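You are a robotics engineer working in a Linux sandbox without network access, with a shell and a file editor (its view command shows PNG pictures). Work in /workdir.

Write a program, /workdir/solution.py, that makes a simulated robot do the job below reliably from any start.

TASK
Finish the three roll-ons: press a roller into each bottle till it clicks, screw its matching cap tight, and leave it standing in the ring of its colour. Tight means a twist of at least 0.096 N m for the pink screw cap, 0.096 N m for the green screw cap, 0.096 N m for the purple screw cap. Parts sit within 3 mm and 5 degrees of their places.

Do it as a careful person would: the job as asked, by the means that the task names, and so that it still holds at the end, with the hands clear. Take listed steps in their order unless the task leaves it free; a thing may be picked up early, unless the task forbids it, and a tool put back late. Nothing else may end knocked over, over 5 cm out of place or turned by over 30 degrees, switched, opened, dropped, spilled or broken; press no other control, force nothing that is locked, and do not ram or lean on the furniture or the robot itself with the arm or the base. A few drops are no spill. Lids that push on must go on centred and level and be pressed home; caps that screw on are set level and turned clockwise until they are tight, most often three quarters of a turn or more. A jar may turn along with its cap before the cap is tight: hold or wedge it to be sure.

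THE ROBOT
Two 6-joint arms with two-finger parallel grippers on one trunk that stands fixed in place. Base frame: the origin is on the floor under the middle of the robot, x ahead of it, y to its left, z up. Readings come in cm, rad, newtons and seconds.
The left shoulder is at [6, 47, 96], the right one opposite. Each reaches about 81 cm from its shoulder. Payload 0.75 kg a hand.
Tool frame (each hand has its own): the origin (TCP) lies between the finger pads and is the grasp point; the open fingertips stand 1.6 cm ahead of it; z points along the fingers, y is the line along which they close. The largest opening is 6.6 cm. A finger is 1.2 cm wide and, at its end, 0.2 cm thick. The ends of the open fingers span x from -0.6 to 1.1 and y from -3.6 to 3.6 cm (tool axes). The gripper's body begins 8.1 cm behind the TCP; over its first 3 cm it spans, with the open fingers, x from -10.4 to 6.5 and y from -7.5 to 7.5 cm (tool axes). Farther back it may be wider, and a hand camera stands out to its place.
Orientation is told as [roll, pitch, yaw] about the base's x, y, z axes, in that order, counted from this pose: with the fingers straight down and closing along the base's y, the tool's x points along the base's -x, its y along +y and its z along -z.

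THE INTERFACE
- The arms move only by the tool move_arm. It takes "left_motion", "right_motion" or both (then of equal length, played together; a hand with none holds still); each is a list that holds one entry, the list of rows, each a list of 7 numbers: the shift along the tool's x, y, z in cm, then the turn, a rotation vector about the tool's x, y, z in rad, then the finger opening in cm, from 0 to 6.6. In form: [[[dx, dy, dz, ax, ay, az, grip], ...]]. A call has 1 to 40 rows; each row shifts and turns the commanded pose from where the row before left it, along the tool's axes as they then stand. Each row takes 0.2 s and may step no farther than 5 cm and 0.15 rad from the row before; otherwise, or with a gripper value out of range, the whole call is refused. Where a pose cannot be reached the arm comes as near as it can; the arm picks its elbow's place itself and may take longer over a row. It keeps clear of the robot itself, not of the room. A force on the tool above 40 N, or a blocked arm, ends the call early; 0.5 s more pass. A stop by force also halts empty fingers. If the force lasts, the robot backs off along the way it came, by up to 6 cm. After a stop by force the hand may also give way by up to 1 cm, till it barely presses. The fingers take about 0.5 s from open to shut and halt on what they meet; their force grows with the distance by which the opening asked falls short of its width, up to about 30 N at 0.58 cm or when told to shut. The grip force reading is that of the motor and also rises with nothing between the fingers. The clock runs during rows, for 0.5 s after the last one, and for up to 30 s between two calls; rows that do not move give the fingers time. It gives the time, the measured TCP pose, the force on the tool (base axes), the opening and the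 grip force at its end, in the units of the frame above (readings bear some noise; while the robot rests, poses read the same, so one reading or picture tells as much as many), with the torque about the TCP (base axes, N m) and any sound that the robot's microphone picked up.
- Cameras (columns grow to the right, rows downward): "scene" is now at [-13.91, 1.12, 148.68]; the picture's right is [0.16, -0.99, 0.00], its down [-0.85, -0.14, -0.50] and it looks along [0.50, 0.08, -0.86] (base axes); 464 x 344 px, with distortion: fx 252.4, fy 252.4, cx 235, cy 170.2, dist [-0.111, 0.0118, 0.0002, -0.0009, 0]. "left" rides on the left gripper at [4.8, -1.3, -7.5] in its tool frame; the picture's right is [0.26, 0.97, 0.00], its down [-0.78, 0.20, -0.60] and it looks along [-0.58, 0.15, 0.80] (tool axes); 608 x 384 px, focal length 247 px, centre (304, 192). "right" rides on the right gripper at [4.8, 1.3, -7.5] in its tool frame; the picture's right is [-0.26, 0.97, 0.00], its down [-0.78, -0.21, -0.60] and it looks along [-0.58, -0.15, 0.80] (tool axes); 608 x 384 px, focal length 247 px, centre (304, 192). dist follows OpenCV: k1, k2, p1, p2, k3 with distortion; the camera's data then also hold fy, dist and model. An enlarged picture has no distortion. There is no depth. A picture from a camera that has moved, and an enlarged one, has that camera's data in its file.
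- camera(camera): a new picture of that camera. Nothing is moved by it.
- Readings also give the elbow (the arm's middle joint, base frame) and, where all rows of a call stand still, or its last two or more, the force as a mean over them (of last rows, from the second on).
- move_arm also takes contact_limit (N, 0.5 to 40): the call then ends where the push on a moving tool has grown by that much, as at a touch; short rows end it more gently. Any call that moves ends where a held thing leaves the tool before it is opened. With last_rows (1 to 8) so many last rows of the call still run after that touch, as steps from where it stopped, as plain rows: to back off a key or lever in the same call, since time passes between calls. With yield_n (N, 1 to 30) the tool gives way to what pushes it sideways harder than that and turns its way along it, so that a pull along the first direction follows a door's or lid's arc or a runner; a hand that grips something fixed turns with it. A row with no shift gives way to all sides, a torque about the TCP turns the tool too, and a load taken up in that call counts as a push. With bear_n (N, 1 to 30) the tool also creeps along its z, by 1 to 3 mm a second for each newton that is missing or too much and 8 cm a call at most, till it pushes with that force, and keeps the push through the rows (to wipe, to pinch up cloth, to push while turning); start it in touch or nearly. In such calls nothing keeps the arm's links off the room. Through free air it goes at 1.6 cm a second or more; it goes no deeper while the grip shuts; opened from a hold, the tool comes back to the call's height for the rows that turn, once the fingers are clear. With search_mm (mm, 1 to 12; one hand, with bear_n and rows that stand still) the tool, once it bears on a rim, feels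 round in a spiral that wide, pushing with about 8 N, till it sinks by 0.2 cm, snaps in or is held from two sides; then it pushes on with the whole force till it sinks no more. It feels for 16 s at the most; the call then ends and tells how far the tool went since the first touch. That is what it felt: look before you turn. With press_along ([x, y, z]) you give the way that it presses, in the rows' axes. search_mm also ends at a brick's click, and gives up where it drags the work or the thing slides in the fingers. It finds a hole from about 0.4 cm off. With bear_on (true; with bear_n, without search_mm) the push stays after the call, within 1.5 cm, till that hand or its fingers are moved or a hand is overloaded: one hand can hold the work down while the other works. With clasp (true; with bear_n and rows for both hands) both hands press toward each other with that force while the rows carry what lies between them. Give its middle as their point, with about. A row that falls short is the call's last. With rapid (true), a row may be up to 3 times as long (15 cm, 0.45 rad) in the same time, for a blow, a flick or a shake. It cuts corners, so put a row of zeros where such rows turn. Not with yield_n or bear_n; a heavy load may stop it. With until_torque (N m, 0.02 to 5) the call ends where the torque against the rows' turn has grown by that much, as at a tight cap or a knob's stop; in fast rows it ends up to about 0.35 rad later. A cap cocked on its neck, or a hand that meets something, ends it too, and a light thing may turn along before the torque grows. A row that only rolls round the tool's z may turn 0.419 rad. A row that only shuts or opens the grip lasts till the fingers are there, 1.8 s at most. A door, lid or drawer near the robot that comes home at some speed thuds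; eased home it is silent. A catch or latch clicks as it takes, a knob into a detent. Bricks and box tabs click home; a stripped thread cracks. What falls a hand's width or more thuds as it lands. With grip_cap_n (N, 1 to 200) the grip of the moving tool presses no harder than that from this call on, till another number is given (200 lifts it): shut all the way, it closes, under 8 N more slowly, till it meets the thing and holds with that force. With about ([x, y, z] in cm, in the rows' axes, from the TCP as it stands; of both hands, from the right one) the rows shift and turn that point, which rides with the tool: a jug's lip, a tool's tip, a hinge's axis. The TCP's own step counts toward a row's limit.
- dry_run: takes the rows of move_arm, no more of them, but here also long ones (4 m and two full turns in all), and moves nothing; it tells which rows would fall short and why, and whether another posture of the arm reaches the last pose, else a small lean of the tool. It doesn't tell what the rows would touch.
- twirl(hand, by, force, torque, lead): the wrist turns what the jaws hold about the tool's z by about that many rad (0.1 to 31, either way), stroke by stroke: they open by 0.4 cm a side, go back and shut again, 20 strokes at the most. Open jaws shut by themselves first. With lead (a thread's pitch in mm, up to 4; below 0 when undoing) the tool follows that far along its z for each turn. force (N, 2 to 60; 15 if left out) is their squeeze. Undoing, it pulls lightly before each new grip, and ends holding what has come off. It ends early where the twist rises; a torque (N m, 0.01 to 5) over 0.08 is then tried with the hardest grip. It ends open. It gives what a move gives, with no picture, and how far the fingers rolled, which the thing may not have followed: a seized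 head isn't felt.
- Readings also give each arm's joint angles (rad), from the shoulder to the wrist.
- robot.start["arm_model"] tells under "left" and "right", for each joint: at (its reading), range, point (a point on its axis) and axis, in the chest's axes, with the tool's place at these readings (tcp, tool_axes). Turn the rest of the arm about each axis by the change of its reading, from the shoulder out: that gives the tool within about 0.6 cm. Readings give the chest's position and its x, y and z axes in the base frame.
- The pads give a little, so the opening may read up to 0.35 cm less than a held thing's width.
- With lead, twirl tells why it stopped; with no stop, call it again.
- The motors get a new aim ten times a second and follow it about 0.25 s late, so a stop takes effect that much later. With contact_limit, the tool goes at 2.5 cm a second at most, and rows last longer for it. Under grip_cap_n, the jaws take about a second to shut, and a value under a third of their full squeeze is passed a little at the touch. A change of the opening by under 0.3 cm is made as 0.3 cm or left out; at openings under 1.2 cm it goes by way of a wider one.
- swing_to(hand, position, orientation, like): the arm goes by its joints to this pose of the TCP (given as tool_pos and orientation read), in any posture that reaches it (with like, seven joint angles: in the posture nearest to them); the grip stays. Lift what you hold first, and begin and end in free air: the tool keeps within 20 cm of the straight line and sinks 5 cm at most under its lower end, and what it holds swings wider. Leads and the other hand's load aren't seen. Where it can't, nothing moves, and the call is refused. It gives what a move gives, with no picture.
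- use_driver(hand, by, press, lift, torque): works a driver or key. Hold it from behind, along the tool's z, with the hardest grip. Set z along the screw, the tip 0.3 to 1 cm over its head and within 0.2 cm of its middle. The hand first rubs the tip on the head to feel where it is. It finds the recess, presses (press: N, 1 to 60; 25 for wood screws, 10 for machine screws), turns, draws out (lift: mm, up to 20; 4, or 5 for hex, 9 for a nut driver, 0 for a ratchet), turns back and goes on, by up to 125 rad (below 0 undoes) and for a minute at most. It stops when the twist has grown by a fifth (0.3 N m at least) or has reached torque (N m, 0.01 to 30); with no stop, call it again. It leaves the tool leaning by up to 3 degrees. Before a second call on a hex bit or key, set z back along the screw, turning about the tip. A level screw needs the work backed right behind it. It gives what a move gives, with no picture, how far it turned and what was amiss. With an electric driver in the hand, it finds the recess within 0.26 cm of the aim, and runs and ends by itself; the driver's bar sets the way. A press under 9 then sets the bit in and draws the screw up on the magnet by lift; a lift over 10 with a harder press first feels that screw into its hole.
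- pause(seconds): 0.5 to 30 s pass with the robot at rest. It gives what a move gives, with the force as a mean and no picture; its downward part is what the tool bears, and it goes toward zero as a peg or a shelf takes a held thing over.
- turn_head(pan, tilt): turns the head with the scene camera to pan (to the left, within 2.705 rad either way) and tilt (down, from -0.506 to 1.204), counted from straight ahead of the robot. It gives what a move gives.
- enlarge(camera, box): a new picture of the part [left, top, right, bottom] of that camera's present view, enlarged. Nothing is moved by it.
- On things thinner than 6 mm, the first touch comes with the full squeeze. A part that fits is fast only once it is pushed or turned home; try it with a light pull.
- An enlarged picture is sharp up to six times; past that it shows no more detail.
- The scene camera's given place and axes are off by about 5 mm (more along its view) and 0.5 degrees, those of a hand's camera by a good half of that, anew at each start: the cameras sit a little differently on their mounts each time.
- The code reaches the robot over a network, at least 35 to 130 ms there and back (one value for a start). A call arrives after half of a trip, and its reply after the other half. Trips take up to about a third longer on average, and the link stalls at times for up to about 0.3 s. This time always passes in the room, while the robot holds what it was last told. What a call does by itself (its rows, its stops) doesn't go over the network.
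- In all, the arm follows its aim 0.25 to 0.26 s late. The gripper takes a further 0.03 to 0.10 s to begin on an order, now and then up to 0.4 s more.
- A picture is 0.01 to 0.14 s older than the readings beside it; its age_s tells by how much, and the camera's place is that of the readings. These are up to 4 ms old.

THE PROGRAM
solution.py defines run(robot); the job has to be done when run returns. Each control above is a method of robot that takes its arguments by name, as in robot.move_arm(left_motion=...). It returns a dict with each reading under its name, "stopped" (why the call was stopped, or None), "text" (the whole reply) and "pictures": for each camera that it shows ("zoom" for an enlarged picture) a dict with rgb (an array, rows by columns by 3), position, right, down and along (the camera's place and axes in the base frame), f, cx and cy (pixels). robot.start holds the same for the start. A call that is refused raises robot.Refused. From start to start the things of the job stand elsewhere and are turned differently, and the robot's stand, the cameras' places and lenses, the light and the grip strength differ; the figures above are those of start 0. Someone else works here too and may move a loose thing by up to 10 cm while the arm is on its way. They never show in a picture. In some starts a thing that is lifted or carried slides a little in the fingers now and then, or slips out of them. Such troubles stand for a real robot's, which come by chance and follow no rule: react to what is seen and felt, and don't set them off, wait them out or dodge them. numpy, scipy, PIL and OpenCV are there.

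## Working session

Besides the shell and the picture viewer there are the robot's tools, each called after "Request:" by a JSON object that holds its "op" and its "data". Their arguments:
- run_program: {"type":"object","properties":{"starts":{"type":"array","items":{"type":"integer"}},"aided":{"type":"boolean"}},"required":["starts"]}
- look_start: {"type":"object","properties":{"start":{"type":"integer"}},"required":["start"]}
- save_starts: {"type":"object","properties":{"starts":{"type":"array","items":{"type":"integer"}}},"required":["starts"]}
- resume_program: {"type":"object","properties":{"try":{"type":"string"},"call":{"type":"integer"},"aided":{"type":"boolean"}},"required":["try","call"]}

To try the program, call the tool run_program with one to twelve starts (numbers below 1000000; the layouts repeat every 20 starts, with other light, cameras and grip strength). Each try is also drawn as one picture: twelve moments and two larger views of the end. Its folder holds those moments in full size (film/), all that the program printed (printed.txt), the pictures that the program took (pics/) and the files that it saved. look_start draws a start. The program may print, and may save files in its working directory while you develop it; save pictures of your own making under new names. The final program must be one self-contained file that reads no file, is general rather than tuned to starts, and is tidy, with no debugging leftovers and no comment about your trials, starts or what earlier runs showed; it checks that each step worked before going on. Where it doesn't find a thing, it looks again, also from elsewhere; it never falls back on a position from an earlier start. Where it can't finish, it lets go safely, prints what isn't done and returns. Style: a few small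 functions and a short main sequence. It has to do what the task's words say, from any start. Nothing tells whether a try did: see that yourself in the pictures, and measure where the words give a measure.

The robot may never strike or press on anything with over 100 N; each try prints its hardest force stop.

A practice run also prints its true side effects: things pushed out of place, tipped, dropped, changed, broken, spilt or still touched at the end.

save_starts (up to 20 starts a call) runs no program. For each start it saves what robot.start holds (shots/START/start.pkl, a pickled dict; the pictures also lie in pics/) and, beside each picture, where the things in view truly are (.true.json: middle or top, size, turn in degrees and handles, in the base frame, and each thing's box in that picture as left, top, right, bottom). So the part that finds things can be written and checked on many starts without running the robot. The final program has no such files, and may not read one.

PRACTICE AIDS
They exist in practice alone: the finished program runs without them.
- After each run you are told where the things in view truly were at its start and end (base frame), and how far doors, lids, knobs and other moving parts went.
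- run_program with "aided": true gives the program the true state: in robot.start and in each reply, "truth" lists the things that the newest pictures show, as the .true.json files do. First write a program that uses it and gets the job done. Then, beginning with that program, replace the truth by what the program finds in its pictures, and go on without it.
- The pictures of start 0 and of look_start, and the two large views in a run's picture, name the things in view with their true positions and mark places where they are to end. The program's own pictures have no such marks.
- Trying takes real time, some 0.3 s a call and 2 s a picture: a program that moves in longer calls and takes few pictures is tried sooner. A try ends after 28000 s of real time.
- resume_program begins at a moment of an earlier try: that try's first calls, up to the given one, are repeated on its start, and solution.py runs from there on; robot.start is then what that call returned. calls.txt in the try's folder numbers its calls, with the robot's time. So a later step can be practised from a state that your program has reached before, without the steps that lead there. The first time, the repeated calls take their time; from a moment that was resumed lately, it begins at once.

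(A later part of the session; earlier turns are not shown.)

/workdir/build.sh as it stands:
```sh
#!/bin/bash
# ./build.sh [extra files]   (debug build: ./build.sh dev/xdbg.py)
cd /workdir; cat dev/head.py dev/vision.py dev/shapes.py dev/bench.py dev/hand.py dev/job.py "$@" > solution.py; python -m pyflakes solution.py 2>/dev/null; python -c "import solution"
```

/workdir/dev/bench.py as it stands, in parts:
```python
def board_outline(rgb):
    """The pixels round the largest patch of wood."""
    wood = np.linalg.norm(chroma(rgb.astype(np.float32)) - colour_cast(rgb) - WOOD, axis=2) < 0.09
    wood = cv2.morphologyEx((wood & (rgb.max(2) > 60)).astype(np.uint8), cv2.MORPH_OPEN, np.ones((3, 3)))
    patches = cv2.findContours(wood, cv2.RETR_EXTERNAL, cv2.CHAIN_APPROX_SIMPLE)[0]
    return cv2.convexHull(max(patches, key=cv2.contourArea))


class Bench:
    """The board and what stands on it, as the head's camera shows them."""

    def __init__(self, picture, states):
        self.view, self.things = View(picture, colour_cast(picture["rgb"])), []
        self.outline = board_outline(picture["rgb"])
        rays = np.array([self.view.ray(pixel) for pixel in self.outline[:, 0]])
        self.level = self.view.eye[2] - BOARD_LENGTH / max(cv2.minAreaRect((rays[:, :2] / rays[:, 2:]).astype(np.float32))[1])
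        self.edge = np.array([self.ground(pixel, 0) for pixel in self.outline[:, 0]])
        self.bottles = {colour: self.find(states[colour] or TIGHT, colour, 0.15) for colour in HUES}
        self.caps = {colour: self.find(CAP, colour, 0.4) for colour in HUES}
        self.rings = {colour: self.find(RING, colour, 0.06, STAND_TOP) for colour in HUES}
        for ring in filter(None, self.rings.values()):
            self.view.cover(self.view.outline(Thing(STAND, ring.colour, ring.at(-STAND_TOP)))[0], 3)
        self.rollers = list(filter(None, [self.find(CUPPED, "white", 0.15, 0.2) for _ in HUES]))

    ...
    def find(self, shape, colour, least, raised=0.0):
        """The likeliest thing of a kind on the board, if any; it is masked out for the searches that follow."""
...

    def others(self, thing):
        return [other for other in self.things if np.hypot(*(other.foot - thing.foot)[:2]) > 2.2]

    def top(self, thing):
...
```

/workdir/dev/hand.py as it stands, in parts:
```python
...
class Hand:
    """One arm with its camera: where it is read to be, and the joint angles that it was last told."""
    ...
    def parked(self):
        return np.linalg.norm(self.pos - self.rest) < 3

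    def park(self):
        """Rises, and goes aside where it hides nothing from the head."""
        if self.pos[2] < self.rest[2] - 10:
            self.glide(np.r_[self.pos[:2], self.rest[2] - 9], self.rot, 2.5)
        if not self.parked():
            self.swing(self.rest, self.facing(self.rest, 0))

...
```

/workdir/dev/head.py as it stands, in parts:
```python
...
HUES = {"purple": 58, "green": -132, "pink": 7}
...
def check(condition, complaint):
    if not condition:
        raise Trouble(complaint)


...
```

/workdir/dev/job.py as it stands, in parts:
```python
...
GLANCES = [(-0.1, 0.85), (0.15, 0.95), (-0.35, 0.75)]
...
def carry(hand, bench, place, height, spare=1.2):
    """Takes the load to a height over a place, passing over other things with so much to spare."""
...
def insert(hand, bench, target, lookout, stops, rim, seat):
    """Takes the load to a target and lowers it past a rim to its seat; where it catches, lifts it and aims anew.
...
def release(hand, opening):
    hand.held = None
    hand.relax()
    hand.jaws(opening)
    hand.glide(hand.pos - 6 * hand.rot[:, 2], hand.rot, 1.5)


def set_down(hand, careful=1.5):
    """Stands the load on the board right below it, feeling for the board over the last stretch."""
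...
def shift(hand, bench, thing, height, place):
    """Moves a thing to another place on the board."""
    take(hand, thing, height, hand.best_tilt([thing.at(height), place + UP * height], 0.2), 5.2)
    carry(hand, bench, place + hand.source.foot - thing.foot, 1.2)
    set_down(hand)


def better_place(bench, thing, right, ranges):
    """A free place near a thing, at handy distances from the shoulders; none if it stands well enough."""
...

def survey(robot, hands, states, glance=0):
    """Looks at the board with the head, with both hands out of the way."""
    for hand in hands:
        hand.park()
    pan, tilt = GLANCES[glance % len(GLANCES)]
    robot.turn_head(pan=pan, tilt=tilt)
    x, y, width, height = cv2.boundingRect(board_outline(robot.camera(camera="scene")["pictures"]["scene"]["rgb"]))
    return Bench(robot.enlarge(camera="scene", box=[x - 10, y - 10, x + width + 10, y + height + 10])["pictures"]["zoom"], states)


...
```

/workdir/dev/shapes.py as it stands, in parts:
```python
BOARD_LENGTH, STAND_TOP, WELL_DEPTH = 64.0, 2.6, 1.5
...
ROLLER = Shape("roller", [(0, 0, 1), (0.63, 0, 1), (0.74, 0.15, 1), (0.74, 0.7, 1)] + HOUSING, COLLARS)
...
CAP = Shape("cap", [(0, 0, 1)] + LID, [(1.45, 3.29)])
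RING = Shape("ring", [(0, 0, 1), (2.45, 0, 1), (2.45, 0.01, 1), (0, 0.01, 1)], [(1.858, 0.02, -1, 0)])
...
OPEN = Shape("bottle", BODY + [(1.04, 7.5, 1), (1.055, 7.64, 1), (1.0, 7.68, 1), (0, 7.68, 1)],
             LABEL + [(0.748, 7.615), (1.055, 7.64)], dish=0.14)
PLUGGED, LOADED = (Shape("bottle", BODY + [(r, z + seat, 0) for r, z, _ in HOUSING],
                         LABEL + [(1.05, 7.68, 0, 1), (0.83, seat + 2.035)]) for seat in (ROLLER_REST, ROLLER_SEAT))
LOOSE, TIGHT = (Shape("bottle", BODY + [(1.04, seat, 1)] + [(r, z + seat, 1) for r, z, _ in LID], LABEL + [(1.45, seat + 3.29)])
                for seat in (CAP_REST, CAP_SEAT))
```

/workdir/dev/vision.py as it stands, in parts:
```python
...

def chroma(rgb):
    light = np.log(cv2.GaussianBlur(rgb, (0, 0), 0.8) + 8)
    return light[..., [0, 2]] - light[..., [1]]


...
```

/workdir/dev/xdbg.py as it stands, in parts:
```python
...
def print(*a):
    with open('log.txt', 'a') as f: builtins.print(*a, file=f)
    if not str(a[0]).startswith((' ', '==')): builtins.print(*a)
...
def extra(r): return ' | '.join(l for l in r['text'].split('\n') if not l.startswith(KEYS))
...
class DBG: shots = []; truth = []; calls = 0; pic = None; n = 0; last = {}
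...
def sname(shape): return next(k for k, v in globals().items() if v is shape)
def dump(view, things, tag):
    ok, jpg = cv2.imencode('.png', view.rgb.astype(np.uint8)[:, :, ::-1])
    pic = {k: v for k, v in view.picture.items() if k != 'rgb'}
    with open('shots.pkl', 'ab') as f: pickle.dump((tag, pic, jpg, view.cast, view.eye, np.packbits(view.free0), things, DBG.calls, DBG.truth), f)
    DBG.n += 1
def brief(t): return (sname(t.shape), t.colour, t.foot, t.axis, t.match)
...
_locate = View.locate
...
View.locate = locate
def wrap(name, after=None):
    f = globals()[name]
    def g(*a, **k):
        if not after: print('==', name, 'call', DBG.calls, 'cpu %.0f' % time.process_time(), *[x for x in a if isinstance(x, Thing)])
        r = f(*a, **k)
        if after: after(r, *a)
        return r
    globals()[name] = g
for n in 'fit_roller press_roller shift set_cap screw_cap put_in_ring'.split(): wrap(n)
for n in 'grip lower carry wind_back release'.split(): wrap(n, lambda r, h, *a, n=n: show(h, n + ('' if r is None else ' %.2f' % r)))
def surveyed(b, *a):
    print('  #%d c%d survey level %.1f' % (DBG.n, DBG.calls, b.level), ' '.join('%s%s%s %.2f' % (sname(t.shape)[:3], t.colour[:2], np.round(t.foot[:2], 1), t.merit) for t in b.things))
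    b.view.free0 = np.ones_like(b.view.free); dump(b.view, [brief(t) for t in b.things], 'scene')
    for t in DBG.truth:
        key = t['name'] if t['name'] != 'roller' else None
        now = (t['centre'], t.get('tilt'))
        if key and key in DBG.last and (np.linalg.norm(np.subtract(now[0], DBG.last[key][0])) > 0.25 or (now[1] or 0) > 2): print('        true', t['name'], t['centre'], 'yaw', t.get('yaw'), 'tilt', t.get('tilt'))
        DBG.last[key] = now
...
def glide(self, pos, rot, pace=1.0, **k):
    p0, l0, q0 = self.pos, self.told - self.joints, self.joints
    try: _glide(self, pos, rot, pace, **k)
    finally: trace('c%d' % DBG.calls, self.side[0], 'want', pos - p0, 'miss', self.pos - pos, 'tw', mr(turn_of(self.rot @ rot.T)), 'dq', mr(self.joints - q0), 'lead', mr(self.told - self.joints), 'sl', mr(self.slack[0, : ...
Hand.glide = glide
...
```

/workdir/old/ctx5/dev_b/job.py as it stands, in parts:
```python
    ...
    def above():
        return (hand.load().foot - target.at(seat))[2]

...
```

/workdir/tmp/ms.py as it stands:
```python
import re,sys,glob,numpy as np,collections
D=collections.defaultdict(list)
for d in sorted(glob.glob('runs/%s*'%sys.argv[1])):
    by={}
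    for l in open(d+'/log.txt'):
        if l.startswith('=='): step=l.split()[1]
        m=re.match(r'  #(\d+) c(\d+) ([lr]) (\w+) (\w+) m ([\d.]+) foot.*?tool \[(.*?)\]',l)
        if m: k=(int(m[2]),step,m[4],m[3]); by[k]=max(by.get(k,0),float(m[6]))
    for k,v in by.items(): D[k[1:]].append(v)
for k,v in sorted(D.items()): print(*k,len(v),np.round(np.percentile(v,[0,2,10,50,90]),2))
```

```bash
cd /workdir && python - <<'E'
p='dev/job.py'; s=open(p).read()
i=s.index('def survey(')
s=s[:i]+'''def survey(robot, hands, bench, glance=0):
    """Looks at the board with the head, with both hands out of the way."""
    for hand in hands:
        hand.park()
    pan, tilt = GLANCES[glance % len(GLANCES)]
    robot.turn_head(pan=pan, tilt=tilt)
    x, y, width, height = cv2.boundingRect(board_outline(robot.camera(camera="scene")["pictures"]["scene"]["rgb"]))
    bench.read(robot.enlarge(camera="scene", box=[x - 10, y - 10, x + width + 10, y + height + 10])["pictures"]["zoom"])


def advance(left, right, bench, colour):
    """Does the next step for one roll-on and returns its new state, or None once it is seen standing in its ring."""
    state, bottle, cap, ring = (things[colour] for things in (bench.states, bench.bottles, bench.caps, bench.rings))
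    if state in (LOOSE, TIGHT) and cap:
        return LOADED
    if state is LOADED and not cap:
        return LOOSE
    check(bottle, f"the {colour} bottle is not seen")
    if state is TIGHT and ring and apart(bottle, ring) < 3:
        return None
    if state in (LOADED, LOOSE):
        place = better_place(bench, bottle, right, {left: (40, 52), right: (63.5, 66.5)})
        if place is not None:
            shift(left, bench, bottle, 5.0, place)
            return state
    step = {OPEN: fit_roller, PLUGGED: press_roller, LOADED: set_cap, LOOSE: screw_cap, TIGHT: put_in_ring}[state]
    return step(left, right, bench, bottle)


def clear_hands(hands, bench, keep):
    """Draws empty hands back and stands loads where they came from, but for one kind that may stay in hand."""
    for hand in hands:
        if hand.opening < 1:
            hand.held = None
        if not hand.held and not hand.parked():
            release(hand, 5.5)
            hand.glide(hand.pos - 5 * hand.rot[:, 2], hand.rot, 2)
    for hand in hands:
        if hand.held and hand.held.shape is not keep:
            if apart(hand.load(), hand.source) > 2:
                carry(hand, bench, hand.source.foot, 8, 6)
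            set_down(hand, 8)


def make_safe(robot, hands, bench, keep=None):
    for _ in range(3):
        try:
            return clear_hands(hands, bench, keep)
        except (Trouble, robot.Refused) as trouble:
            print("Trouble:", trouble)


def finish(robot, hands, bench, colour):
    """Works on one roll-on till it is done, or trouble has come too often."""
    troubles = 0
    for _ in range(20):
        try:
            survey(robot, hands, bench, troubles)
            bench.states[colour] = advance(*hands, bench, colour)
        except (Trouble, robot.Refused) as trouble:
            print("Trouble:", trouble)
            make_safe(robot, hands, bench, keep=ROLLER)
            troubles += 1
        if not bench.states[colour] or troubles > 5:
            break


def run(robot):
    hands = left, right = Hand(robot, "left"), Hand(robot, "right")
    left.mate, right.mate = right, left
    bench = Bench()
    survey(robot, hands, bench)
    for colour in bench.nearest_first(right.pivots[0]):
        finish(robot, hands, bench, colour)
    make_safe(robot, hands, bench)
    for colour, state in bench.states.items():
        if state:
            print(f"Not done: the {colour} roll-on")
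'''
open(p,'w').write(s)
p='dev/bench.py'; s=open(p).read()
s=s.replace('''    """The board and what stands on it, as the head's camera shows them."""

    def __init__(self, picture, states):
''','''    """How far each roll-on has come, and the board with what stands on it as the head's camera last showed them."""

    def __init__(self):
        self.states, self.rings = dict.fromkeys(HUES, OPEN), dict.fromkeys(HUES)

    def read(self, picture):
''')
s=s.replace("self.find(states[colour] or TIGHT","self.find(self.states[colour] or TIGHT").replace("self.find(CAP, colour, 0.4)","self.find(CAP, colour, 0.46)")
s=s.replace("self.find(RING, colour, 0.06, STAND_TOP) for","self.find(RING, colour, 0.06, STAND_TOP) or self.rings[colour] for")
s=s.replace('''    def others(self, thing):
        return [other for other in self.things if np.hypot(*(other.foot - thing.foot)[:2]) > 2.2]
''','''    def nearest_first(self, point):
        return sorted(HUES, key=lambda c: sum(np.linalg.norm(t.foot - point) for t in (self.bottles[c], self.caps[c]) if t))

    def others(self, thing):
        return [other for other in self.things if apart(other, thing) > 2.2]
''')
open(p,'w').write(s)
p='dev/vision.py'; s=open(p).read()
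s=s.replace('''def chroma(rgb):''','''def apart(a, b):
    """How far two things stand from each other, as seen from above."""
    return np.hypot(*(a.foot - b.foot)[:2])


def chroma(rgb):''')
open(p,'w').write(s)
p='dev/xdbg.py'; s=open(p).read()
s=s.replace("def surveyed(b, *a):\n","def surveyed(_, robot, hands, b, *a):\n")
s=s.replace("def wrap(name, after=None):",'''_see_load = see_load
def see_load(h, view):
    load = h.load(); _refine = view.refine; seen = []; _loc = view.locate
    view.locate = lambda *a: (lambda t: (seen.append(t), t)[1])(_locate(view, *a))
    view.refine = lambda *a, **k: (lambda t: (seen.append(t) if not seen else 0, t)[1])(_refine(*a, **k))
    view.free0 = view.free.copy()
    try: _see_load(h, view)
    finally:
        del view.locate, view.refine; t = max(seen, key=lambda t: t.match)
        print('  #%d c%d' % (DBG.n, DBG.calls), h.side[0], sname(t.shape), t.colour, 'm %.2f' % t.match, 'foot', t.foot, 'ax', t.axis[:2], 'moved', t.foot - load.foot, 'tool', (t.foot - h.pos) @ h.rot, 'LOAD', len(seen))
        dump(view, [brief(t), brief(load), .8, .8, .06], h.side); view.log.append(t)
def wrap(name, after=None):''')
s=s.replace("'fit_roller press_roller shift set_cap screw_cap put_in_ring'","'fit_roller press_roller shift set_cap screw_cap put_in_ring clear_hands'")
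s=s.replace("'F', self.reply[self.side + '_force'], extra(self.reply)[:80])","'F', self.reply[self.side + '_force'], 'op', self.opening, extra(self.reply)[:80])")
open(p,'w').write(s)
E
grep -h "survey" runs/03[01]*/log.txt | grep -o "CAP[a-z]*\[[^]]*\] [0-9.]*" | awk '{print $NF}' | sort -n | head -3 | tr '\n' ' '; ./build.sh dev/xdbg.py
```

```text
0.57 0.58 0.58 
```

Request:
{"op": "run_program", "data": {"starts": [33], "aided": true}}

```text
start 33: the program ran to its end; ended at 1154 s after 829 calls; force stops 0; side effects: none; picture: runs/034_start33/film.png
truly, at the start (base frame, cm): counter stand middle [56.6, -3.2, 76.2], turned -47.0 degrees; rose bottle middle [40.3, 17.9, 78.7], turned -47.0 degrees; mint bottle middle [48.2, 9.5, 78.7], turned -47.0 degrees; lavender bottle middle [39.4, 9.3, 78.7], turned -47.0 degrees; roller middle [30.0, 6.2, 76.4], turned -47.0 degrees; pink screw cap middle [64.2, -26.8, 76.6], turned -47.0 degrees; roller middle [33.8, 2.2, 76.4], turned -47.0 degrees; green screw cap middle [73.6, -21.5, 76.6], turned -47.0 degrees; roller middle [37.5, -1.8, 76.4], turned -47.0 degrees; purple screw cap middle [64.2, -18.0, 76.6], turned -47.0 degrees; roll-on kit board middle [54.0, -5.6, 74.9], turned -47.0 degrees; roll-on leaflet middle [74.2, 20.5, 87.3], turned -46.0 degrees
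truly, at the end (base frame, cm): counter stand middle [56.9, -2.8, 76.2], turned -47.0 degrees; rose bottle middle [53.2, 1.1, 79.7], turned -83.0 degrees; mint bottle middle [56.9, -2.7, 79.7], turned -80.0 degrees; lavender bottle middle [60.6, -6.6, 79.7], turned -81.0 degrees; pink screw cap middle [53.2, 1.1, 84.1], turned 150.0 degrees; green screw cap middle [56.9, -2.7, 84.1], turned 156.0 degrees; roller middle [60.6, -6.6, 84.2], turned -71.0 degrees; purple screw cap middle [60.6, -6.6, 84.1], turned 135.0 degrees
cpu 83 calls 829
```

```bash
cd /workdir && cp -r dev old/ctx5/dev_c
grep -E "^==|tighten|lowered|Trouble" runs/034_start33/log.txt | cut -c1-150 | tail -22; awk '/== set_cap/{n++} n==3' runs/034_start33/log.txt | grep -E "LOADED" | head -8 | cut -c1-170; python tmp/ms.py 034
```

```text
== set_cap call 342 cpu 32 the pink bottle
    lowered 2.20 of 2.89, short 0.69
== screw_cap call 397 cpu 36 the pink bottle
    tighten True 19 D 7 7 4 12 3 11 13 1 12 7 8 6 6 6 5 4 13 30 34 | L 4 3 0 8 17 20 | op [2.81 2.81 2.81]
    lowered 2.00 of 4.00, short 2.00
== put_in_ring call 479 cpu 41 the pink bottle
    lowered 1.76 of 2.42, short 0.66
== fit_roller call 528 cpu 47 the green bottle
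    lowered 0.99 of 1.46, short 0.47
== shift call 583 cpu 56 the green bottle
    lowered 1.05 of 3.55, short 2.50
== set_cap call 617 cpu 61 the green bottle
== shift call 617 cpu 61 the green cap
    lowered 1.22 of 3.72, short 2.50
== set_cap call 646 cpu 64 the green bottle
    lowered 2.22 of 2.85, short 0.63
== screw_cap call 690 cpu 70 the green bottle
    tighten True 18 D 3 4 10 5 5 4 6 11 7 6 -1 8 12 7 3 10 20 38 | L 7 6 4 6 10 19 | op [2.76 2.76 2.76]
    lowered 0.90 of 4.00, short 3.10
== put_in_ring call 775 cpu 77 the green bottle
    lowered 1.77 of 2.45, short 0.68
== clear_hands call 829 cpu 83
fit_roller CUPPED l 12 [0.78 0.79 0.81 0.9  0.94]
fit_roller OPEN l 15 [0.72 0.73 0.76 0.78 0.81]
fit_roller ROLLER l 15 [0.75 0.75 0.75 0.78 0.82]
put_in_ring RING r 15 [0.62 0.64 0.75 0.96 1.  ]
put_in_ring TIGHT r 27 [0.7  0.71 0.71 0.76 0.8 ]
screw_cap LOOSE l 12 [0.81 0.81 0.83 0.86 0.9 ]
screw_cap TRUNK r 12 [0.72 0.72 0.74 0.78 0.86]
set_cap CAP r 27 [0.9  0.91 0.94 0.97 1.  ]
set_cap LOADED r 15 [0.66 0.67 0.71 0.79 0.86]
shift CAP r 4 [0.96 0.96 0.96 0.96 0.98]
shift LOADED l 8 [0.74 0.74 0.74 0.75 0.77]
```

Request:
{"op": "run_program", "data": {"starts": [27,28,31,34,35,36,37,38,39,40], "aided": true}}

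```text
start 27: the program ran to its end; ended at 1177 s after 836 calls; force stops 0; side effects: none; picture: runs/035_start27/film.png
truly, at the start (base frame, cm): counter stand middle [56.8, -3.6, 76.2], turned -47.0 degrees; rose bottle middle [40.5, 17.4, 78.7], turned -47.0 degrees; mint bottle middle [48.3, 9.1, 78.7], turned -47.0 degrees; lavender bottle middle [39.6, 8.8, 78.7], turned -47.0 degrees; roller middle [30.2, 5.7, 76.4], turned -47.0 degrees; pink screw cap middle [64.5, -27.2, 76.6], turned -47.0 degrees; roller middle [34.0, 1.7, 76.4], turned -47.0 degrees; green screw cap middle [73.9, -21.8, 76.6], turned -47.0 degrees; roller middle [37.7, -2.3, 76.4], turned -47.0 degrees; purple screw cap middle [64.4, -18.3, 76.6], turned -47.0 degrees
truly, at the end (base frame, cm): counter stand middle [57.4, -3.0, 76.2], turned -48.0 degrees; rose bottle middle [53.8, 1.0, 79.7], turned -75.0 degrees; mint bottle middle [57.4, -3.0, 79.7], turned -74.0 degrees; lavender bottle middle [61.0, -6.9, 79.7], turned -87.0 degrees; pink screw cap middle [53.8, 1.0, 84.1], turned 157.0 degrees; roller middle [53.8, 1.0, 84.2], turned -56.0 degrees; green screw cap middle [57.4, -3.0, 84.1], turned 154.0 degrees; roller middle [61.0, -6.9, 84.2], turned -81.0 degrees; purple screw cap middle [61.0, -6.9, 84.1], turned 129.0 degrees
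cpu 88 calls 836

start 28: the program ran to its end; ended at 1650 s after 1076 calls; force stops 0; side effects: none; picture: runs/035_start28/film.png
truly, at the start (base frame, cm): counter stand middle [56.9, -3.9, 76.2], turned -47.0 degrees; rose bottle middle [40.8, 17.3, 78.7], turned -47.0 degrees; mint bottle middle [48.5, 8.9, 78.7], turned -47.0 degrees; lavender bottle middle [39.8, 8.7, 78.7], turned -47.0 degrees; roller middle [30.4, 5.7, 76.4], turned -47.0 degrees; pink screw cap middle [64.4, -27.5, 76.6], turned -47.0 degrees; roller middle [34.1, 1.7, 76.4], turned -47.0 degrees; green screw cap middle [73.8, -22.2, 76.6], turned -47.0 degrees; roller middle [37.8, -2.4, 76.4], turned -47.0 degrees; purple screw cap middle [64.4, -18.7, 76.6], turned -47.0 degrees; roll-on kit board middle [54.3, -6.2, 74.9], turned -47.0 degrees; roll-on leaflet middle [70.4, 24.8, 87.3], turned -42.0 degrees
truly, at the end (base frame, cm): counter stand middle [57.4, -3.4, 76.2], turned -48.0 degrees; rose bottle middle [53.8, 0.6, 79.7], turned -77.0 degrees; mint bottle middle [57.4, -3.3, 79.7], turned -109.0 degrees; lavender bottle middle [61.0, -7.4, 79.7], turned -79.0 degrees; pink screw cap middle [53.8, 0.6, 84.1], turned 156.0 degrees; roller middle [53.8, 0.6, 84.2], turned -59.0 degrees; green screw cap middle [57.4, -3.3, 84.1], turned 118.0 degrees; roller middle [61.0, -7.4, 84.2], turned -71.0 degrees; purple screw cap middle [61.0, -7.4, 84.1], turned 138.0 degrees
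Trouble: stopped in row 11 (left hand): the held thing left the tool; the commanded pose is now the measured one
Trouble: the green bottle is not seen where it was
Trouble: the fingers missed the green bottle
Trouble: the fingers missed the green bottle
cpu 98 calls 1076

start 31: the program ran to its end; ended at 1111 s after 803 calls; force stops 0; side effects: none; picture: runs/035_start31/film.png
truly, at the start (base frame, cm): counter stand middle [56.6, -3.8, 76.2], turned -48.0 degrees; rose bottle middle [40.8, 17.7, 78.7], turned -48.0 degrees; mint bottle middle [48.5, 9.1, 78.7], turned -48.0 degrees; lavender bottle middle [39.8, 9.1, 78.7], turned -48.0 degrees; roller middle [30.2, 6.3, 76.4], turned -48.0 degrees; pink screw cap middle [63.6, -27.6, 76.6], turned -48.0 degrees; roller middle [33.9, 2.2, 76.4], turned -48.0 degrees; green screw cap middle [73.1, -22.5, 76.6], turned -48.0 degrees; roller middle [37.5, -1.9, 76.4], turned -48.0 degrees; purple screw cap middle [63.8, -18.7, 76.6], turned -48.0 degrees; roll-on kit board middle [53.9, -6.1, 74.9], turned -48.0 degrees
truly, at the end (base frame, cm): counter stand middle [57.2, -3.2, 76.2], turned -49.0 degrees; rose bottle middle [53.7, 0.9, 79.7], turned -84.0 degrees; mint bottle middle [57.2, -3.2, 79.7], turned -93.0 degrees; lavender bottle middle [60.7, -7.2, 79.7], turned -85.0 degrees; pink screw cap middle [53.7, 0.9, 84.1], turned 152.0 degrees; roller middle [53.7, 0.9, 84.2], turned -67.0 degrees; green screw cap middle [57.2, -3.2, 84.1], turned 143.0 degrees; roller middle [60.7, -7.2, 84.2], turned -75.0 degrees; purple screw cap middle [60.7, -7.2, 84.1], turned 135.0 degrees
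cpu 82 calls 803

start 34: the program ran to its end; ended at 1298 s after 929 calls; force stops 0; side effects: none; picture: runs/035_start34/film.png
truly, at the start (base frame, cm): counter stand middle [56.4, -5.1, 76.2], turned -44.0 degrees; rose bottle middle [39.1, 15.1, 78.7], turned -44.0 degrees; mint bottle middle [47.4, 7.1, 78.7], turned -44.0 degrees; lavender bottle middle [38.7, 6.5, 78.7], turned -44.0 degrees; roller middle [29.4, 3.0, 76.4], turned -44.0 degrees; pink screw cap middle [65.2, -28.3, 76.6], turned -44.0 degrees; roller middle [33.4, -0.9, 76.4], turned -44.0 degrees; green screw cap middle [74.3, -22.5, 76.6], turned -44.0 degrees; roller middle [37.3, -4.7, 76.4], turned -44.0 degrees; purple screw cap middle [64.7, -19.5, 76.6], turned -44.0 degrees; roll-on kit board middle [54.0, -7.6, 74.9], turned -44.0 degrees
truly, at the end (base frame, cm): counter stand middle [56.7, -4.5, 76.2], turned -44.0 degrees; rose bottle middle [52.9, -0.8, 79.7], turned -76.0 degrees; mint bottle middle [56.7, -4.5, 79.7], turned -80.0 degrees; lavender bottle middle [60.7, -8.3, 79.7], turned -83.0 degrees; pink screw cap middle [52.9, -0.8, 84.1], turned 158.0 degrees; roller middle [52.9, -0.8, 84.2], turned -62.0 degrees; green screw cap middle [56.7, -4.5, 84.1], turned 153.0 degrees; roller middle [60.7, -8.3, 84.2], turned -76.0 degrees; purple screw cap middle [60.7, -8.3, 84.1], turned 137.0 degrees
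Trouble: the fingers missed the white roller
Trouble: the fingers missed the white roller
Trouble: the pink cap is not seen where it was
cpu 106 calls 929

start 35: the program ran to its end; ended at 1292 s after 898 calls; force stops 0; side effects: none; picture: runs/035_start35/film.png
truly, at the start (base frame, cm): counter stand middle [56.3, -4.7, 76.2], turned -48.0 degrees; rose bottle middle [40.3, 16.6, 78.7], turned -48.0 degrees; mint bottle middle [48.1, 8.1, 78.7], turned -48.0 degrees; lavender bottle middle [39.4, 8.0, 78.7], turned -48.0 degrees; roller middle [29.9, 5.0, 76.4], turned -48.0 degrees; pink screw cap middle [63.8, -28.4, 76.6], turned -48.0 degrees; roller middle [33.6, 0.9, 76.4], turned -48.0 degrees; green screw cap middle [73.2, -23.2, 76.6], turned -48.0 degrees; roller middle [37.3, -3.1, 76.4], turned -48.0 degrees; purple screw cap middle [63.8, -19.5, 76.6], turned -48.0 degrees
truly, at the end (base frame, cm): counter stand middle [57.1, -4.2, 76.2], turned -49.0 degrees; rose bottle middle [53.6, -0.2, 79.7], turned -76.0 degrees; mint bottle middle [57.2, -4.2, 79.7], turned -75.0 degrees; lavender bottle middle [60.7, -8.2, 79.7], turned -79.0 degrees; pink screw cap middle [53.6, -0.2, 84.1], turned 161.0 degrees; roller middle [53.6, -0.2, 84.2], turned -60.0 degrees; green screw cap middle [57.2, -4.2, 84.1], turned 145.0 degrees; roller middle [60.7, -8.2, 84.2], turned -72.0 degrees; purple screw cap middle [60.7, -8.2, 84.1], turned 135.0 degrees
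cpu 82 calls 898

start 36: the program ran to its end; ended at 1222 s after 852 calls; force stops 0; side effects: none; picture: runs/035_start36/film.png
truly, at the start (base frame, cm): counter stand middle [55.9, -5.8, 76.2], turned -47.0 degrees; rose bottle middle [39.7, 15.3, 78.7], turned -47.0 degrees; mint bottle middle [47.5, 6.9, 78.7], turned -47.0 degrees; lavender bottle middle [38.8, 6.7, 78.7], turned -47.0 degrees; roller middle [29.4, 3.7, 76.4], turned -47.0 degrees; pink screw cap middle [63.6, -29.4, 76.6], turned -47.0 degrees; roller middle [33.1, -0.3, 76.4], turned -47.0 degrees; green screw cap middle [72.9, -24.1, 76.6], turned -47.0 degrees; roller middle [36.9, -4.4, 76.4], turned -47.0 degrees; purple screw cap middle [63.5, -20.6, 76.6], turned -47.0 degrees; roll-on kit board middle [53.4, -8.2, 74.9], turned -47.0 degrees
truly, at the end (base frame, cm): counter stand middle [56.5, -5.5, 76.2], turned -47.0 degrees; rose bottle middle [52.9, -1.6, 79.7], turned -95.0 degrees; mint bottle middle [56.6, -5.6, 79.7], turned -93.0 degrees; lavender bottle middle [60.3, -9.5, 79.7], turned -87.0 degrees; pink screw cap middle [52.9, -1.6, 84.1], turned 152.0 degrees; roller middle [52.9, -1.6, 84.2], turned -77.0 degrees; green screw cap middle [56.6, -5.6, 84.1], turned 137.0 degrees; roller middle [60.3, -9.5, 84.2], turned -78.0 degrees; purple screw cap middle [60.3, -9.5, 84.1], turned 135.0 degrees
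Trouble: the purple cap is not seen where it was
cpu 88 calls 852

start 37: the program ran to its end; ended at 1316 s after 926 calls; force stops 0; side effects: none; picture: runs/035_start37/film.png
truly, at the start (base frame, cm): counter stand middle [56.7, -4.0, 76.2], turned -45.0 degrees; rose bottle middle [39.8, 16.6, 78.7], turned -45.0 degrees; mint bottle middle [47.9, 8.4, 78.7], turned -45.0 degrees; lavender bottle middle [39.2, 8.0, 78.7], turned -45.0 degrees; roller middle [29.8, 4.6, 76.4], turned -45.0 degrees; pink screw cap middle [65.1, -27.3, 76.6], turned -45.0 degrees; roller middle [33.7, 0.7, 76.4], turned -45.0 degrees; green screw cap middle [74.3, -21.7, 76.6], turned -45.0 degrees; roller middle [37.6, -3.2, 76.4], turned -45.0 degrees; purple screw cap middle [64.8, -18.5, 76.6], turned -45.0 degrees
truly, at the end (base frame, cm): counter stand middle [57.2, -3.4, 76.2], turned -45.0 degrees; rose bottle middle [53.4, 0.5, 79.7], turned -83.0 degrees; mint bottle middle [57.3, -3.4, 79.7], turned -76.0 degrees; lavender bottle middle [61.1, -7.2, 79.7], turned -80.0 degrees; pink screw cap middle [53.4, 0.5, 84.1], turned 144.0 degrees; roller middle [53.4, 0.5, 84.2], turned -64.0 degrees; green screw cap middle [57.3, -3.4, 84.1], turned 145.0 degrees; roller middle [61.1, -7.2, 84.2], turned -72.0 degrees; purple screw cap middle [61.1, -7.2, 84.1], turned 136.0 degrees
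Trouble: the green cap is not seen where it was
cpu 107 calls 926

start 38: the program ran to its end; ended at 1057 s after 759 calls; force stops 0; side effects: none; picture: runs/035_start38/film.png
truly, at the start (base frame, cm): counter stand middle [57.0, -4.6, 76.2], turned -45.0 degrees; rose bottle middle [40.2, 16.0, 78.7], turned -45.0 degrees; mint bottle middle [48.2, 7.8, 78.7], turned -45.0 degrees; lavender bottle middle [39.5, 7.4, 78.7], turned -45.0 degrees; roller middle [30.2, 4.0, 76.4], turned -45.0 degrees; pink screw cap middle [65.3, -28.0, 76.6], turned -45.0 degrees; roller middle [34.1, 0.1, 76.4], turned -45.0 degrees; green screw cap middle [74.6, -22.4, 76.6], turned -45.0 degrees; roller middle [37.9, -3.8, 76.4], turned -45.0 degrees; purple screw cap middle [65.0, -19.2, 76.6], turned -45.0 degrees
truly, at the end (base frame, cm): counter stand middle [57.2, -4.4, 76.2], turned -46.0 degrees; rose bottle middle [53.4, -0.4, 79.7], turned -88.0 degrees; mint bottle middle [48.2, 7.9, 78.7], turned -46.0 degrees; lavender bottle middle [61.0, -8.2, 79.7], turned -79.0 degrees; roller middle [22.8, 13.2, 75.3], turned 64.0 degrees; pink screw cap middle [53.4, -0.4, 84.1], turned 146.0 degrees; roller middle [53.4, -0.4, 84.2], turned -71.0 degrees; green screw cap middle [74.5, -22.4, 76.6], turned -45.0 degrees; roller middle [61.0, -8.2, 84.2], turned -71.0 degrees; purple screw cap middle [61.0, -8.2, 84.1], turned 137.0 degrees; roll-on kit board middle [54.5, -7.0, 74.9], turned -45.0 degrees; roll-on leaflet middle [74.7, 19.6, 87.3], turned -49.0 degrees
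Trouble: the roller does not click
Trouble: the roller does not click
Trouble: the roller does not click
Trouble: the roller does not click
Trouble: the roller does not click
Trouble: the roller does not click
Not done: the green roll-on
cpu 83 calls 759

start 39: the program ran to its end; ended at 1271 s after 883 calls; force stops 0; side effects: none; picture: runs/035_start39/film.png
truly, at the start (base frame, cm): counter stand middle [57.0, -5.0, 76.2], turned -44.0 degrees; rose bottle middle [39.8, 15.3, 78.7], turned -44.0 degrees; mint bottle middle [48.0, 7.3, 78.7], turned -44.0 degrees; lavender bottle middle [39.4, 6.7, 78.7], turned -44.0 degrees; roller middle [30.1, 3.2, 76.4], turned -44.0 degrees; pink screw cap middle [65.8, -28.2, 76.6], turned -44.0 degrees; roller middle [34.0, -0.7, 76.4], turned -44.0 degrees; green screw cap middle [74.9, -22.5, 76.6], turned -44.0 degrees; roller middle [37.9, -4.5, 76.4], turned -44.0 degrees; purple screw cap middle [65.3, -19.4, 76.6], turned -44.0 degrees; roll-on kit board middle [54.6, -7.5, 74.9], turned -44.0 degrees; roll-on leaflet middle [70.4, 18.0, 87.3], turned -45.0 degrees
truly, at the end (base frame, cm): counter stand middle [57.6, -4.6, 76.2], turned -44.0 degrees; rose bottle middle [53.7, -0.9, 79.7], turned -81.0 degrees; mint bottle middle [57.6, -4.6, 79.7], turned -76.0 degrees; lavender bottle middle [61.5, -8.4, 79.7], turned -87.0 degrees; pink screw cap middle [53.7, -0.9, 84.1], turned 154.0 degrees; green screw cap middle [57.6, -4.6, 84.1], turned 151.0 degrees; roller middle [61.5, -8.4, 84.2], turned -77.0 degrees; purple screw cap middle [61.5, -8.4, 84.1], turned 134.0 degrees
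cpu 93 calls 883

start 40: the program ran to its end; ended at 1181 s after 795 calls; force stops 0; side effects: none; picture: runs/035_start40/film.png
truly, at the start (base frame, cm): counter stand middle [56.5, -4.4, 76.2], turned -47.0 degrees; rose bottle middle [40.4, 16.8, 78.7], turned -47.0 degrees; mint bottle middle [48.2, 8.3, 78.7], turned -47.0 degrees; lavender bottle middle [39.5, 8.2, 78.7], turned -47.0 degrees; roller middle [30.0, 5.2, 76.4], turned -47.0 degrees; pink screw cap middle [64.0, -28.1, 76.6], turned -47.0 degrees; roller middle [33.7, 1.1, 76.4], turned -47.0 degrees; green screw cap middle [73.4, -22.8, 76.6], turned -47.0 degrees; roller middle [37.5, -2.9, 76.4], turned -47.0 degrees; purple screw cap middle [64.0, -19.2, 76.6], turned -47.0 degrees; roll-on kit board middle [53.9, -6.8, 74.9], turned -47.0 degrees
truly, at the end (base frame, cm): counter stand middle [57.1, -4.1, 76.2], turned -48.0 degrees; rose bottle middle [53.5, -0.1, 79.7], turned -77.0 degrees; mint bottle middle [57.2, -4.1, 79.7], turned -77.0 degrees; lavender bottle middle [60.7, -8.0, 79.7], turned -77.0 degrees; pink screw cap middle [53.5, -0.1, 84.1], turned 158.0 degrees; roller middle [53.5, -0.1, 84.2], turned -57.0 degrees; green screw cap middle [57.2, -4.1, 84.1], turned 147.0 degrees; roller middle [60.7, -8.0, 84.2], turned -69.0 degrees; purple screw cap middle [60.7, -8.0, 84.1], turned 141.0 degrees
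cpu 83 calls 795
```

```bash
cd /workdir && echo 38; awk '/== fit_roller/{n++} n==3' runs/035_start38/log.txt | head -36 | cut -c1-190; echo 28;  grep -m1 -B7 -A12 "^Trouble" runs/035_start28/log.txt | cut -c1-190
```

```text
38
== fit_roller call 512 cpu 51 the green bottle
  #117 c516 l CUPPED white m 0.81 foot [29.79  3.29 75.33] ax [0.   0.04] moved [-0.43 -1.08 -0.81] tool [-0.43 -0.89 13.03]
  #118 c517 l CUPPED white m 0.91 foot [29.81  3.24 75.2 ] ax [0.01 0.05] moved [ 0.01 -0.13 -0.13] tool [-0.47 -0.89 13.15]
  #119 c519 l CUPPED white m 0.90 foot [29.99  3.44 75.27] ax [0.   0.05] moved [ 0.14 -0.03  0.16] tool [ 0.54 -0.16  8.11]
  #120 c521 l CUPPED white m 0.89 foot [30.02  3.52 75.29] ax [0.   0.05] moved [ 0.03 -0.07  0.05] tool [ 0.44 -0.14  5.2 ]
    grip l t 723.0 pos [30.08  3.68 78.05] q [ 1.64  0.67 -0.03] lead [  4 -36 -10  -1  -3   0] F [-0.4, 1.3, -0.3] Tz 0.01 op 1.92 
    carry l t 731.5 pos [48.3   8.32 88.29] q [1.1  1.13 0.01] lead [  5  -9 -14   0   0  -1] F [-5.5, 4.7, 0.1] Tz -0.06 op 1.92 
  #121 c533 l ROLLER white m 0.70 foot [48.32  8.22 85.58] ax [0.02 0.05] moved [ 0.03 -0.07  0.08] tool [ 0.48 -0.01  2.67] LOAD 2
  #122 c533 l OPEN green m 0.78 foot [48.16  7.1  74.98] ax [0.01 0.04] moved [-0.34 -0.94 -0.08] tool [ 2.04 -0.64 13.2 ] rel [ 0.09  0.65 10.65]
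  #123 c534 l ROLLER white m 0.76 foot [48.26  8.21 85.64] ax [0.04 0.05] moved [-0.06 -0.    0.04] tool [ 0.51 -0.05  2.62] LOAD 1
  #124 c534 l OPEN green m 0.73 foot [48.13  7.16 75.14] ax [0.   0.04] moved [-0.06  0.07  0.16] tool [ 2.09 -0.6  13.04] rel [ 0.12  0.62 10.53]
  #125 c537 l ROLLER white m 0.75 foot [48.05  7.72 84.58] ax [0.02 0.03] moved [-0.03  0.02 -0.  ] tool [ 0.55 -0.05  2.62] LOAD 1
  #126 c537 l OPEN green m 0.77 foot [48.15  7.19 75.06] ax [0.   0.04] moved [ 0.01 -0.01 -0.06] tool [ 2.27 -0.43 11.99] rel [-0.11  0.17  9.54]
  #127 c541 l ROLLER white m 0.80 foot [48.15  7.54 83.87] ax [-0.    0.03] moved [ 0.02  0.01 -0.01] tool [ 0.54 -0.03  2.63] LOAD 1
  #128 c541 l OPEN green m 0.78 foot [48.18  7.27 75.12] ax [-0.    0.03] moved [0.03 0.07 0.07] tool [ 2.48 -0.29 11.16] rel [-0.01 -0.01  8.75]
  #129 c543 l ROLLER white m 0.72 foot [48.56  7.33 82.73] ax [-0.01  0.03] moved [ 0.38 -0.18 -0.55] tool [0.29 0.07 3.26] LOAD 5
  #130 c543 l OPEN green m 0.77 foot [48.16  7.28 75.06] ax [-0.    0.03] moved [-0.02 -0.01 -0.06] tool [ 2.41 -0.27 10.63] rel [ 0.41 -0.2   7.67]
    lower l t 755.2 pos [47.85  7.64 85.54] q [1.19 0.99 0.03] lead [ -2   1   0  -2 -11  -3] F [-6.4, 5.7, 6.8] Tz 0.0 op 1.92 
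    lowered 0.81 of 1.51, short 0.70
    press 5 l t 758.7 pos [47.78  7.63 85.45] q [1.19 0.99 0.03] lead [ 0  4 -1 -1  4  0] F [1.9, -0.6, 9.3] Tz -0.06 op 1.92 
    press 8 l t 760.0 pos [47.78  7.63 85.43] q [1.19 0.99 0.03] lead [ 0 11  3 -3  3  1] F [-3.1, 3.4, 10.4] Tz 0.02 op 1.92 
    press 11 l t 761.1 pos [47.79  7.61 85.42] q [1.18 0.99 0.03] lead [-1 15 10 -3  0  0] F [-0.8, 1.4, 12.9] Tz 0.01 op 1.92 
    press 14 l t 762.3 pos [47.79  7.62 85.41] q [1.18 0.99 0.03] lead [-1 20 15 -4 -1 -1] F [-2.8, 1.9, 15.2] Tz 0.0 op 1.92 
    press 17 l t 763.5 pos [47.8   7.65 85.35] q [1.19 0.99 0.03] lead [-1 25 16 -5  3  0] F [-0.1, -1.1, 19.0] Tz -0.05 op 1.92 
    press 20 l t 764.6 pos [47.78  7.68 85.32] q [1.19 0.99 0.03] lead [-1 32 20 -6  1  0] F [3.4, -4.0, 21.7] Tz 0.03 op 1.92 
    press 23 l t 765.8 pos [47.82  7.65 85.26] q [1.19 0.98 0.04] lead [-2 38 21 -1  7 -4] F [5.2, -5.5, 27.0] Tz 0.01 op 1.9 
    press 26 l t 767.0 pos [47.8   7.65 85.24] q [1.19 0.98 0.04] lead [-4 46 22  1 10 -6] F [5.2, -4.8, 27.3] Tz 0.0 op 1.9 
    press 29 l t 768.1 pos [47.75  7.7  85.21] q [1.19 0.99 0.04] lead [-4 52 24  2  9 -8] F [3.7, -4.3, 28.4] Tz -0.03 op 1.9 
    ! 562 move_arm t 771.4 heard: thud
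    release l t 773.2 pos [46.68  8.68 91.29] q [1.2  1.1  0.04] lead [  1 -51   6  -2  -6  -2] F [7.2, -6.6, -0.1] Tz -0.02 op 4.5 
  #131 c568 survey level 75.9 TIGpu[62.3 -8.2] 0.48 PLUgr[48.5  8.1] 0.36 TIGpi[54.6 -0.3] 0.52 CAPgr[ 74.7 -22.3] 0.60 RINgr[57.4 -4.1] 0.17
== press_roller call 568 cpu 59 the green bottle
  #132 c572 l PLUGGED green m 0.60 foot [48.04  6.65 74.59] ax [0.01 0.05] moved [-0.43 -1.4  -1.32] tool [-0.48 -1.35 21.46]
  #133 c573 l PLUGGED green m 0.62 foot [48.04  6.74 74.66] ax [0.01 0.04] moved [-0.03 -0.02  0.08] tool [-0.42 -1.29 21.38]
  #134 c575 l PLUGGED green m 0.62 foot [48.05  6.89 74.75] ax [0.01 0.05] moved [-0.05 -0.09  0.13] tool [ 0.27 -0.18 15.67]
  #135 c577 l PLUGGED green m 0.62 foot [48.09  6.97 74.74] ax [0.01 0.05] moved [ 0.01 -0.07 -0.  ] tool [ 0.25 -0.06 12.33]
28
    press 11 l t 1006.4 pos [41.11  8.64 84.44] q [ 1.24  1.2  -0.72] lead [ 3 14  4  4  4 -9] F [-1.9, 2.9, 12.2] Tz 0.07 op 2.74 
    press 11 l t 1008.7 pos [41.07  8.68 84.39] q [ 1.24  1.2  -1.44] lead [ 5 12  7  2  1 -7] F [3.8, -2.8, 18.8] Tz 0.05 op 2.74 
    press 11 l t 1010.9 pos [41.06  8.73 84.36] q [ 1.24  1.2  -2.17] lead [ 7 11 11  0 -3  1] F [3.3, -0.4, 14.3] Tz 0.06 op 2.74 
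    press 11 l t 1013.1 pos [41.14  8.71 84.31] q [ 1.24  1.19 -2.89] lead [ 9 10 12  1 -1 -5] F [7.6, -3.6, 17.3] Tz 0.05 op 2.74 
    grip l t 1030.8 pos [41.16  8.6  84.28] q [1.25 1.18 2.9 ] lead [  1 -41  -7   0  -2   1] F [-1.8, 1.5, 0.1] Tz 0.02 op 2.74 
    wind_back l t 1030.8 pos [41.16  8.6  84.28] q [1.25 1.18 2.9 ] lead [  1 -41  -7   0  -2   1] F [-1.8, 1.5, 0.1] Tz 0.02 op 2.74 
    ! 705 move_arm t 1040.4 stopped in row 11 (left hand): the held thing left the tool; the commanded pose is now the measured one
Trouble: stopped in row 11 (left hand): the held thing left the tool; the commanded pose is now the measured one
== clear_hands call 705 cpu 72
    release l t 1045.1 pos [41.06  8.72 97.28] q [0.97 1.57 2.9 ] lead [  2 -53 -14  -1   3  -1] F [-0.4, -0.5, -5.0] Tz 0.04 op 5.51 
    release r t 1051.3 pos [31.7  -5.71 85.95] q [ 2.3  -1.29 -0.01] lead [  0 -36   0   2  -6   1] F [2.7, 4.0, -5.1] Tz -0.02 op 5.47 
  #156 c719 survey level 74.9 TIGpu[61.8 -7.8] 0.53 LOOgr[41.6  8.8] 0.41 TIGpi[54.3  0.3] 0.54 RINgr[57.  -3.7] 0.32
        true mint bottle [41.8, 9.0, 78.7] yaw -59.0 tilt 0
        true green screw cap [41.8, 9.0, 83.2] yaw 23.0 tilt 0
== screw_cap call 719 cpu 73 the green bottle
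  #157 c723 l LOOSE green m 0.75 foot [41.68  9.   74.55] ax [ 0.01 -0.02] moved [ 0.12  0.21 -0.38] tool [-0.04 -0.37 20.41]
  #158 c724 l LOOSE green m 0.68 foot [41.61  9.26 74.55] ax [ 0.02 -0.05] moved [-0.1   0.31 -0.01] tool [-0.34 -0.42 20.45]
  #159 c726 l LOOSE green m 0.65 foot [41.63  9.04 74.69] ax [ 0.02 -0.03] moved [-0.08  0.03  0.12] tool [ 0.15 -0.16 14.96]
  #160 c728 l LOOSE green m 0.79 foot [41.68  8.89 74.6 ] ax [ 0.01 -0.01] moved [ 0.   -0.06 -0.08] tool [ 0.03 -0.18 12.31]
    grip l t 1082.1 pos [41.81  8.75 84.43] q [1.18 1.25 2.89] lead [-4 -8 -2  3 -2 -4] F [0.2, 0.0, 5.3] Tz 0.02 op 2.77 
```

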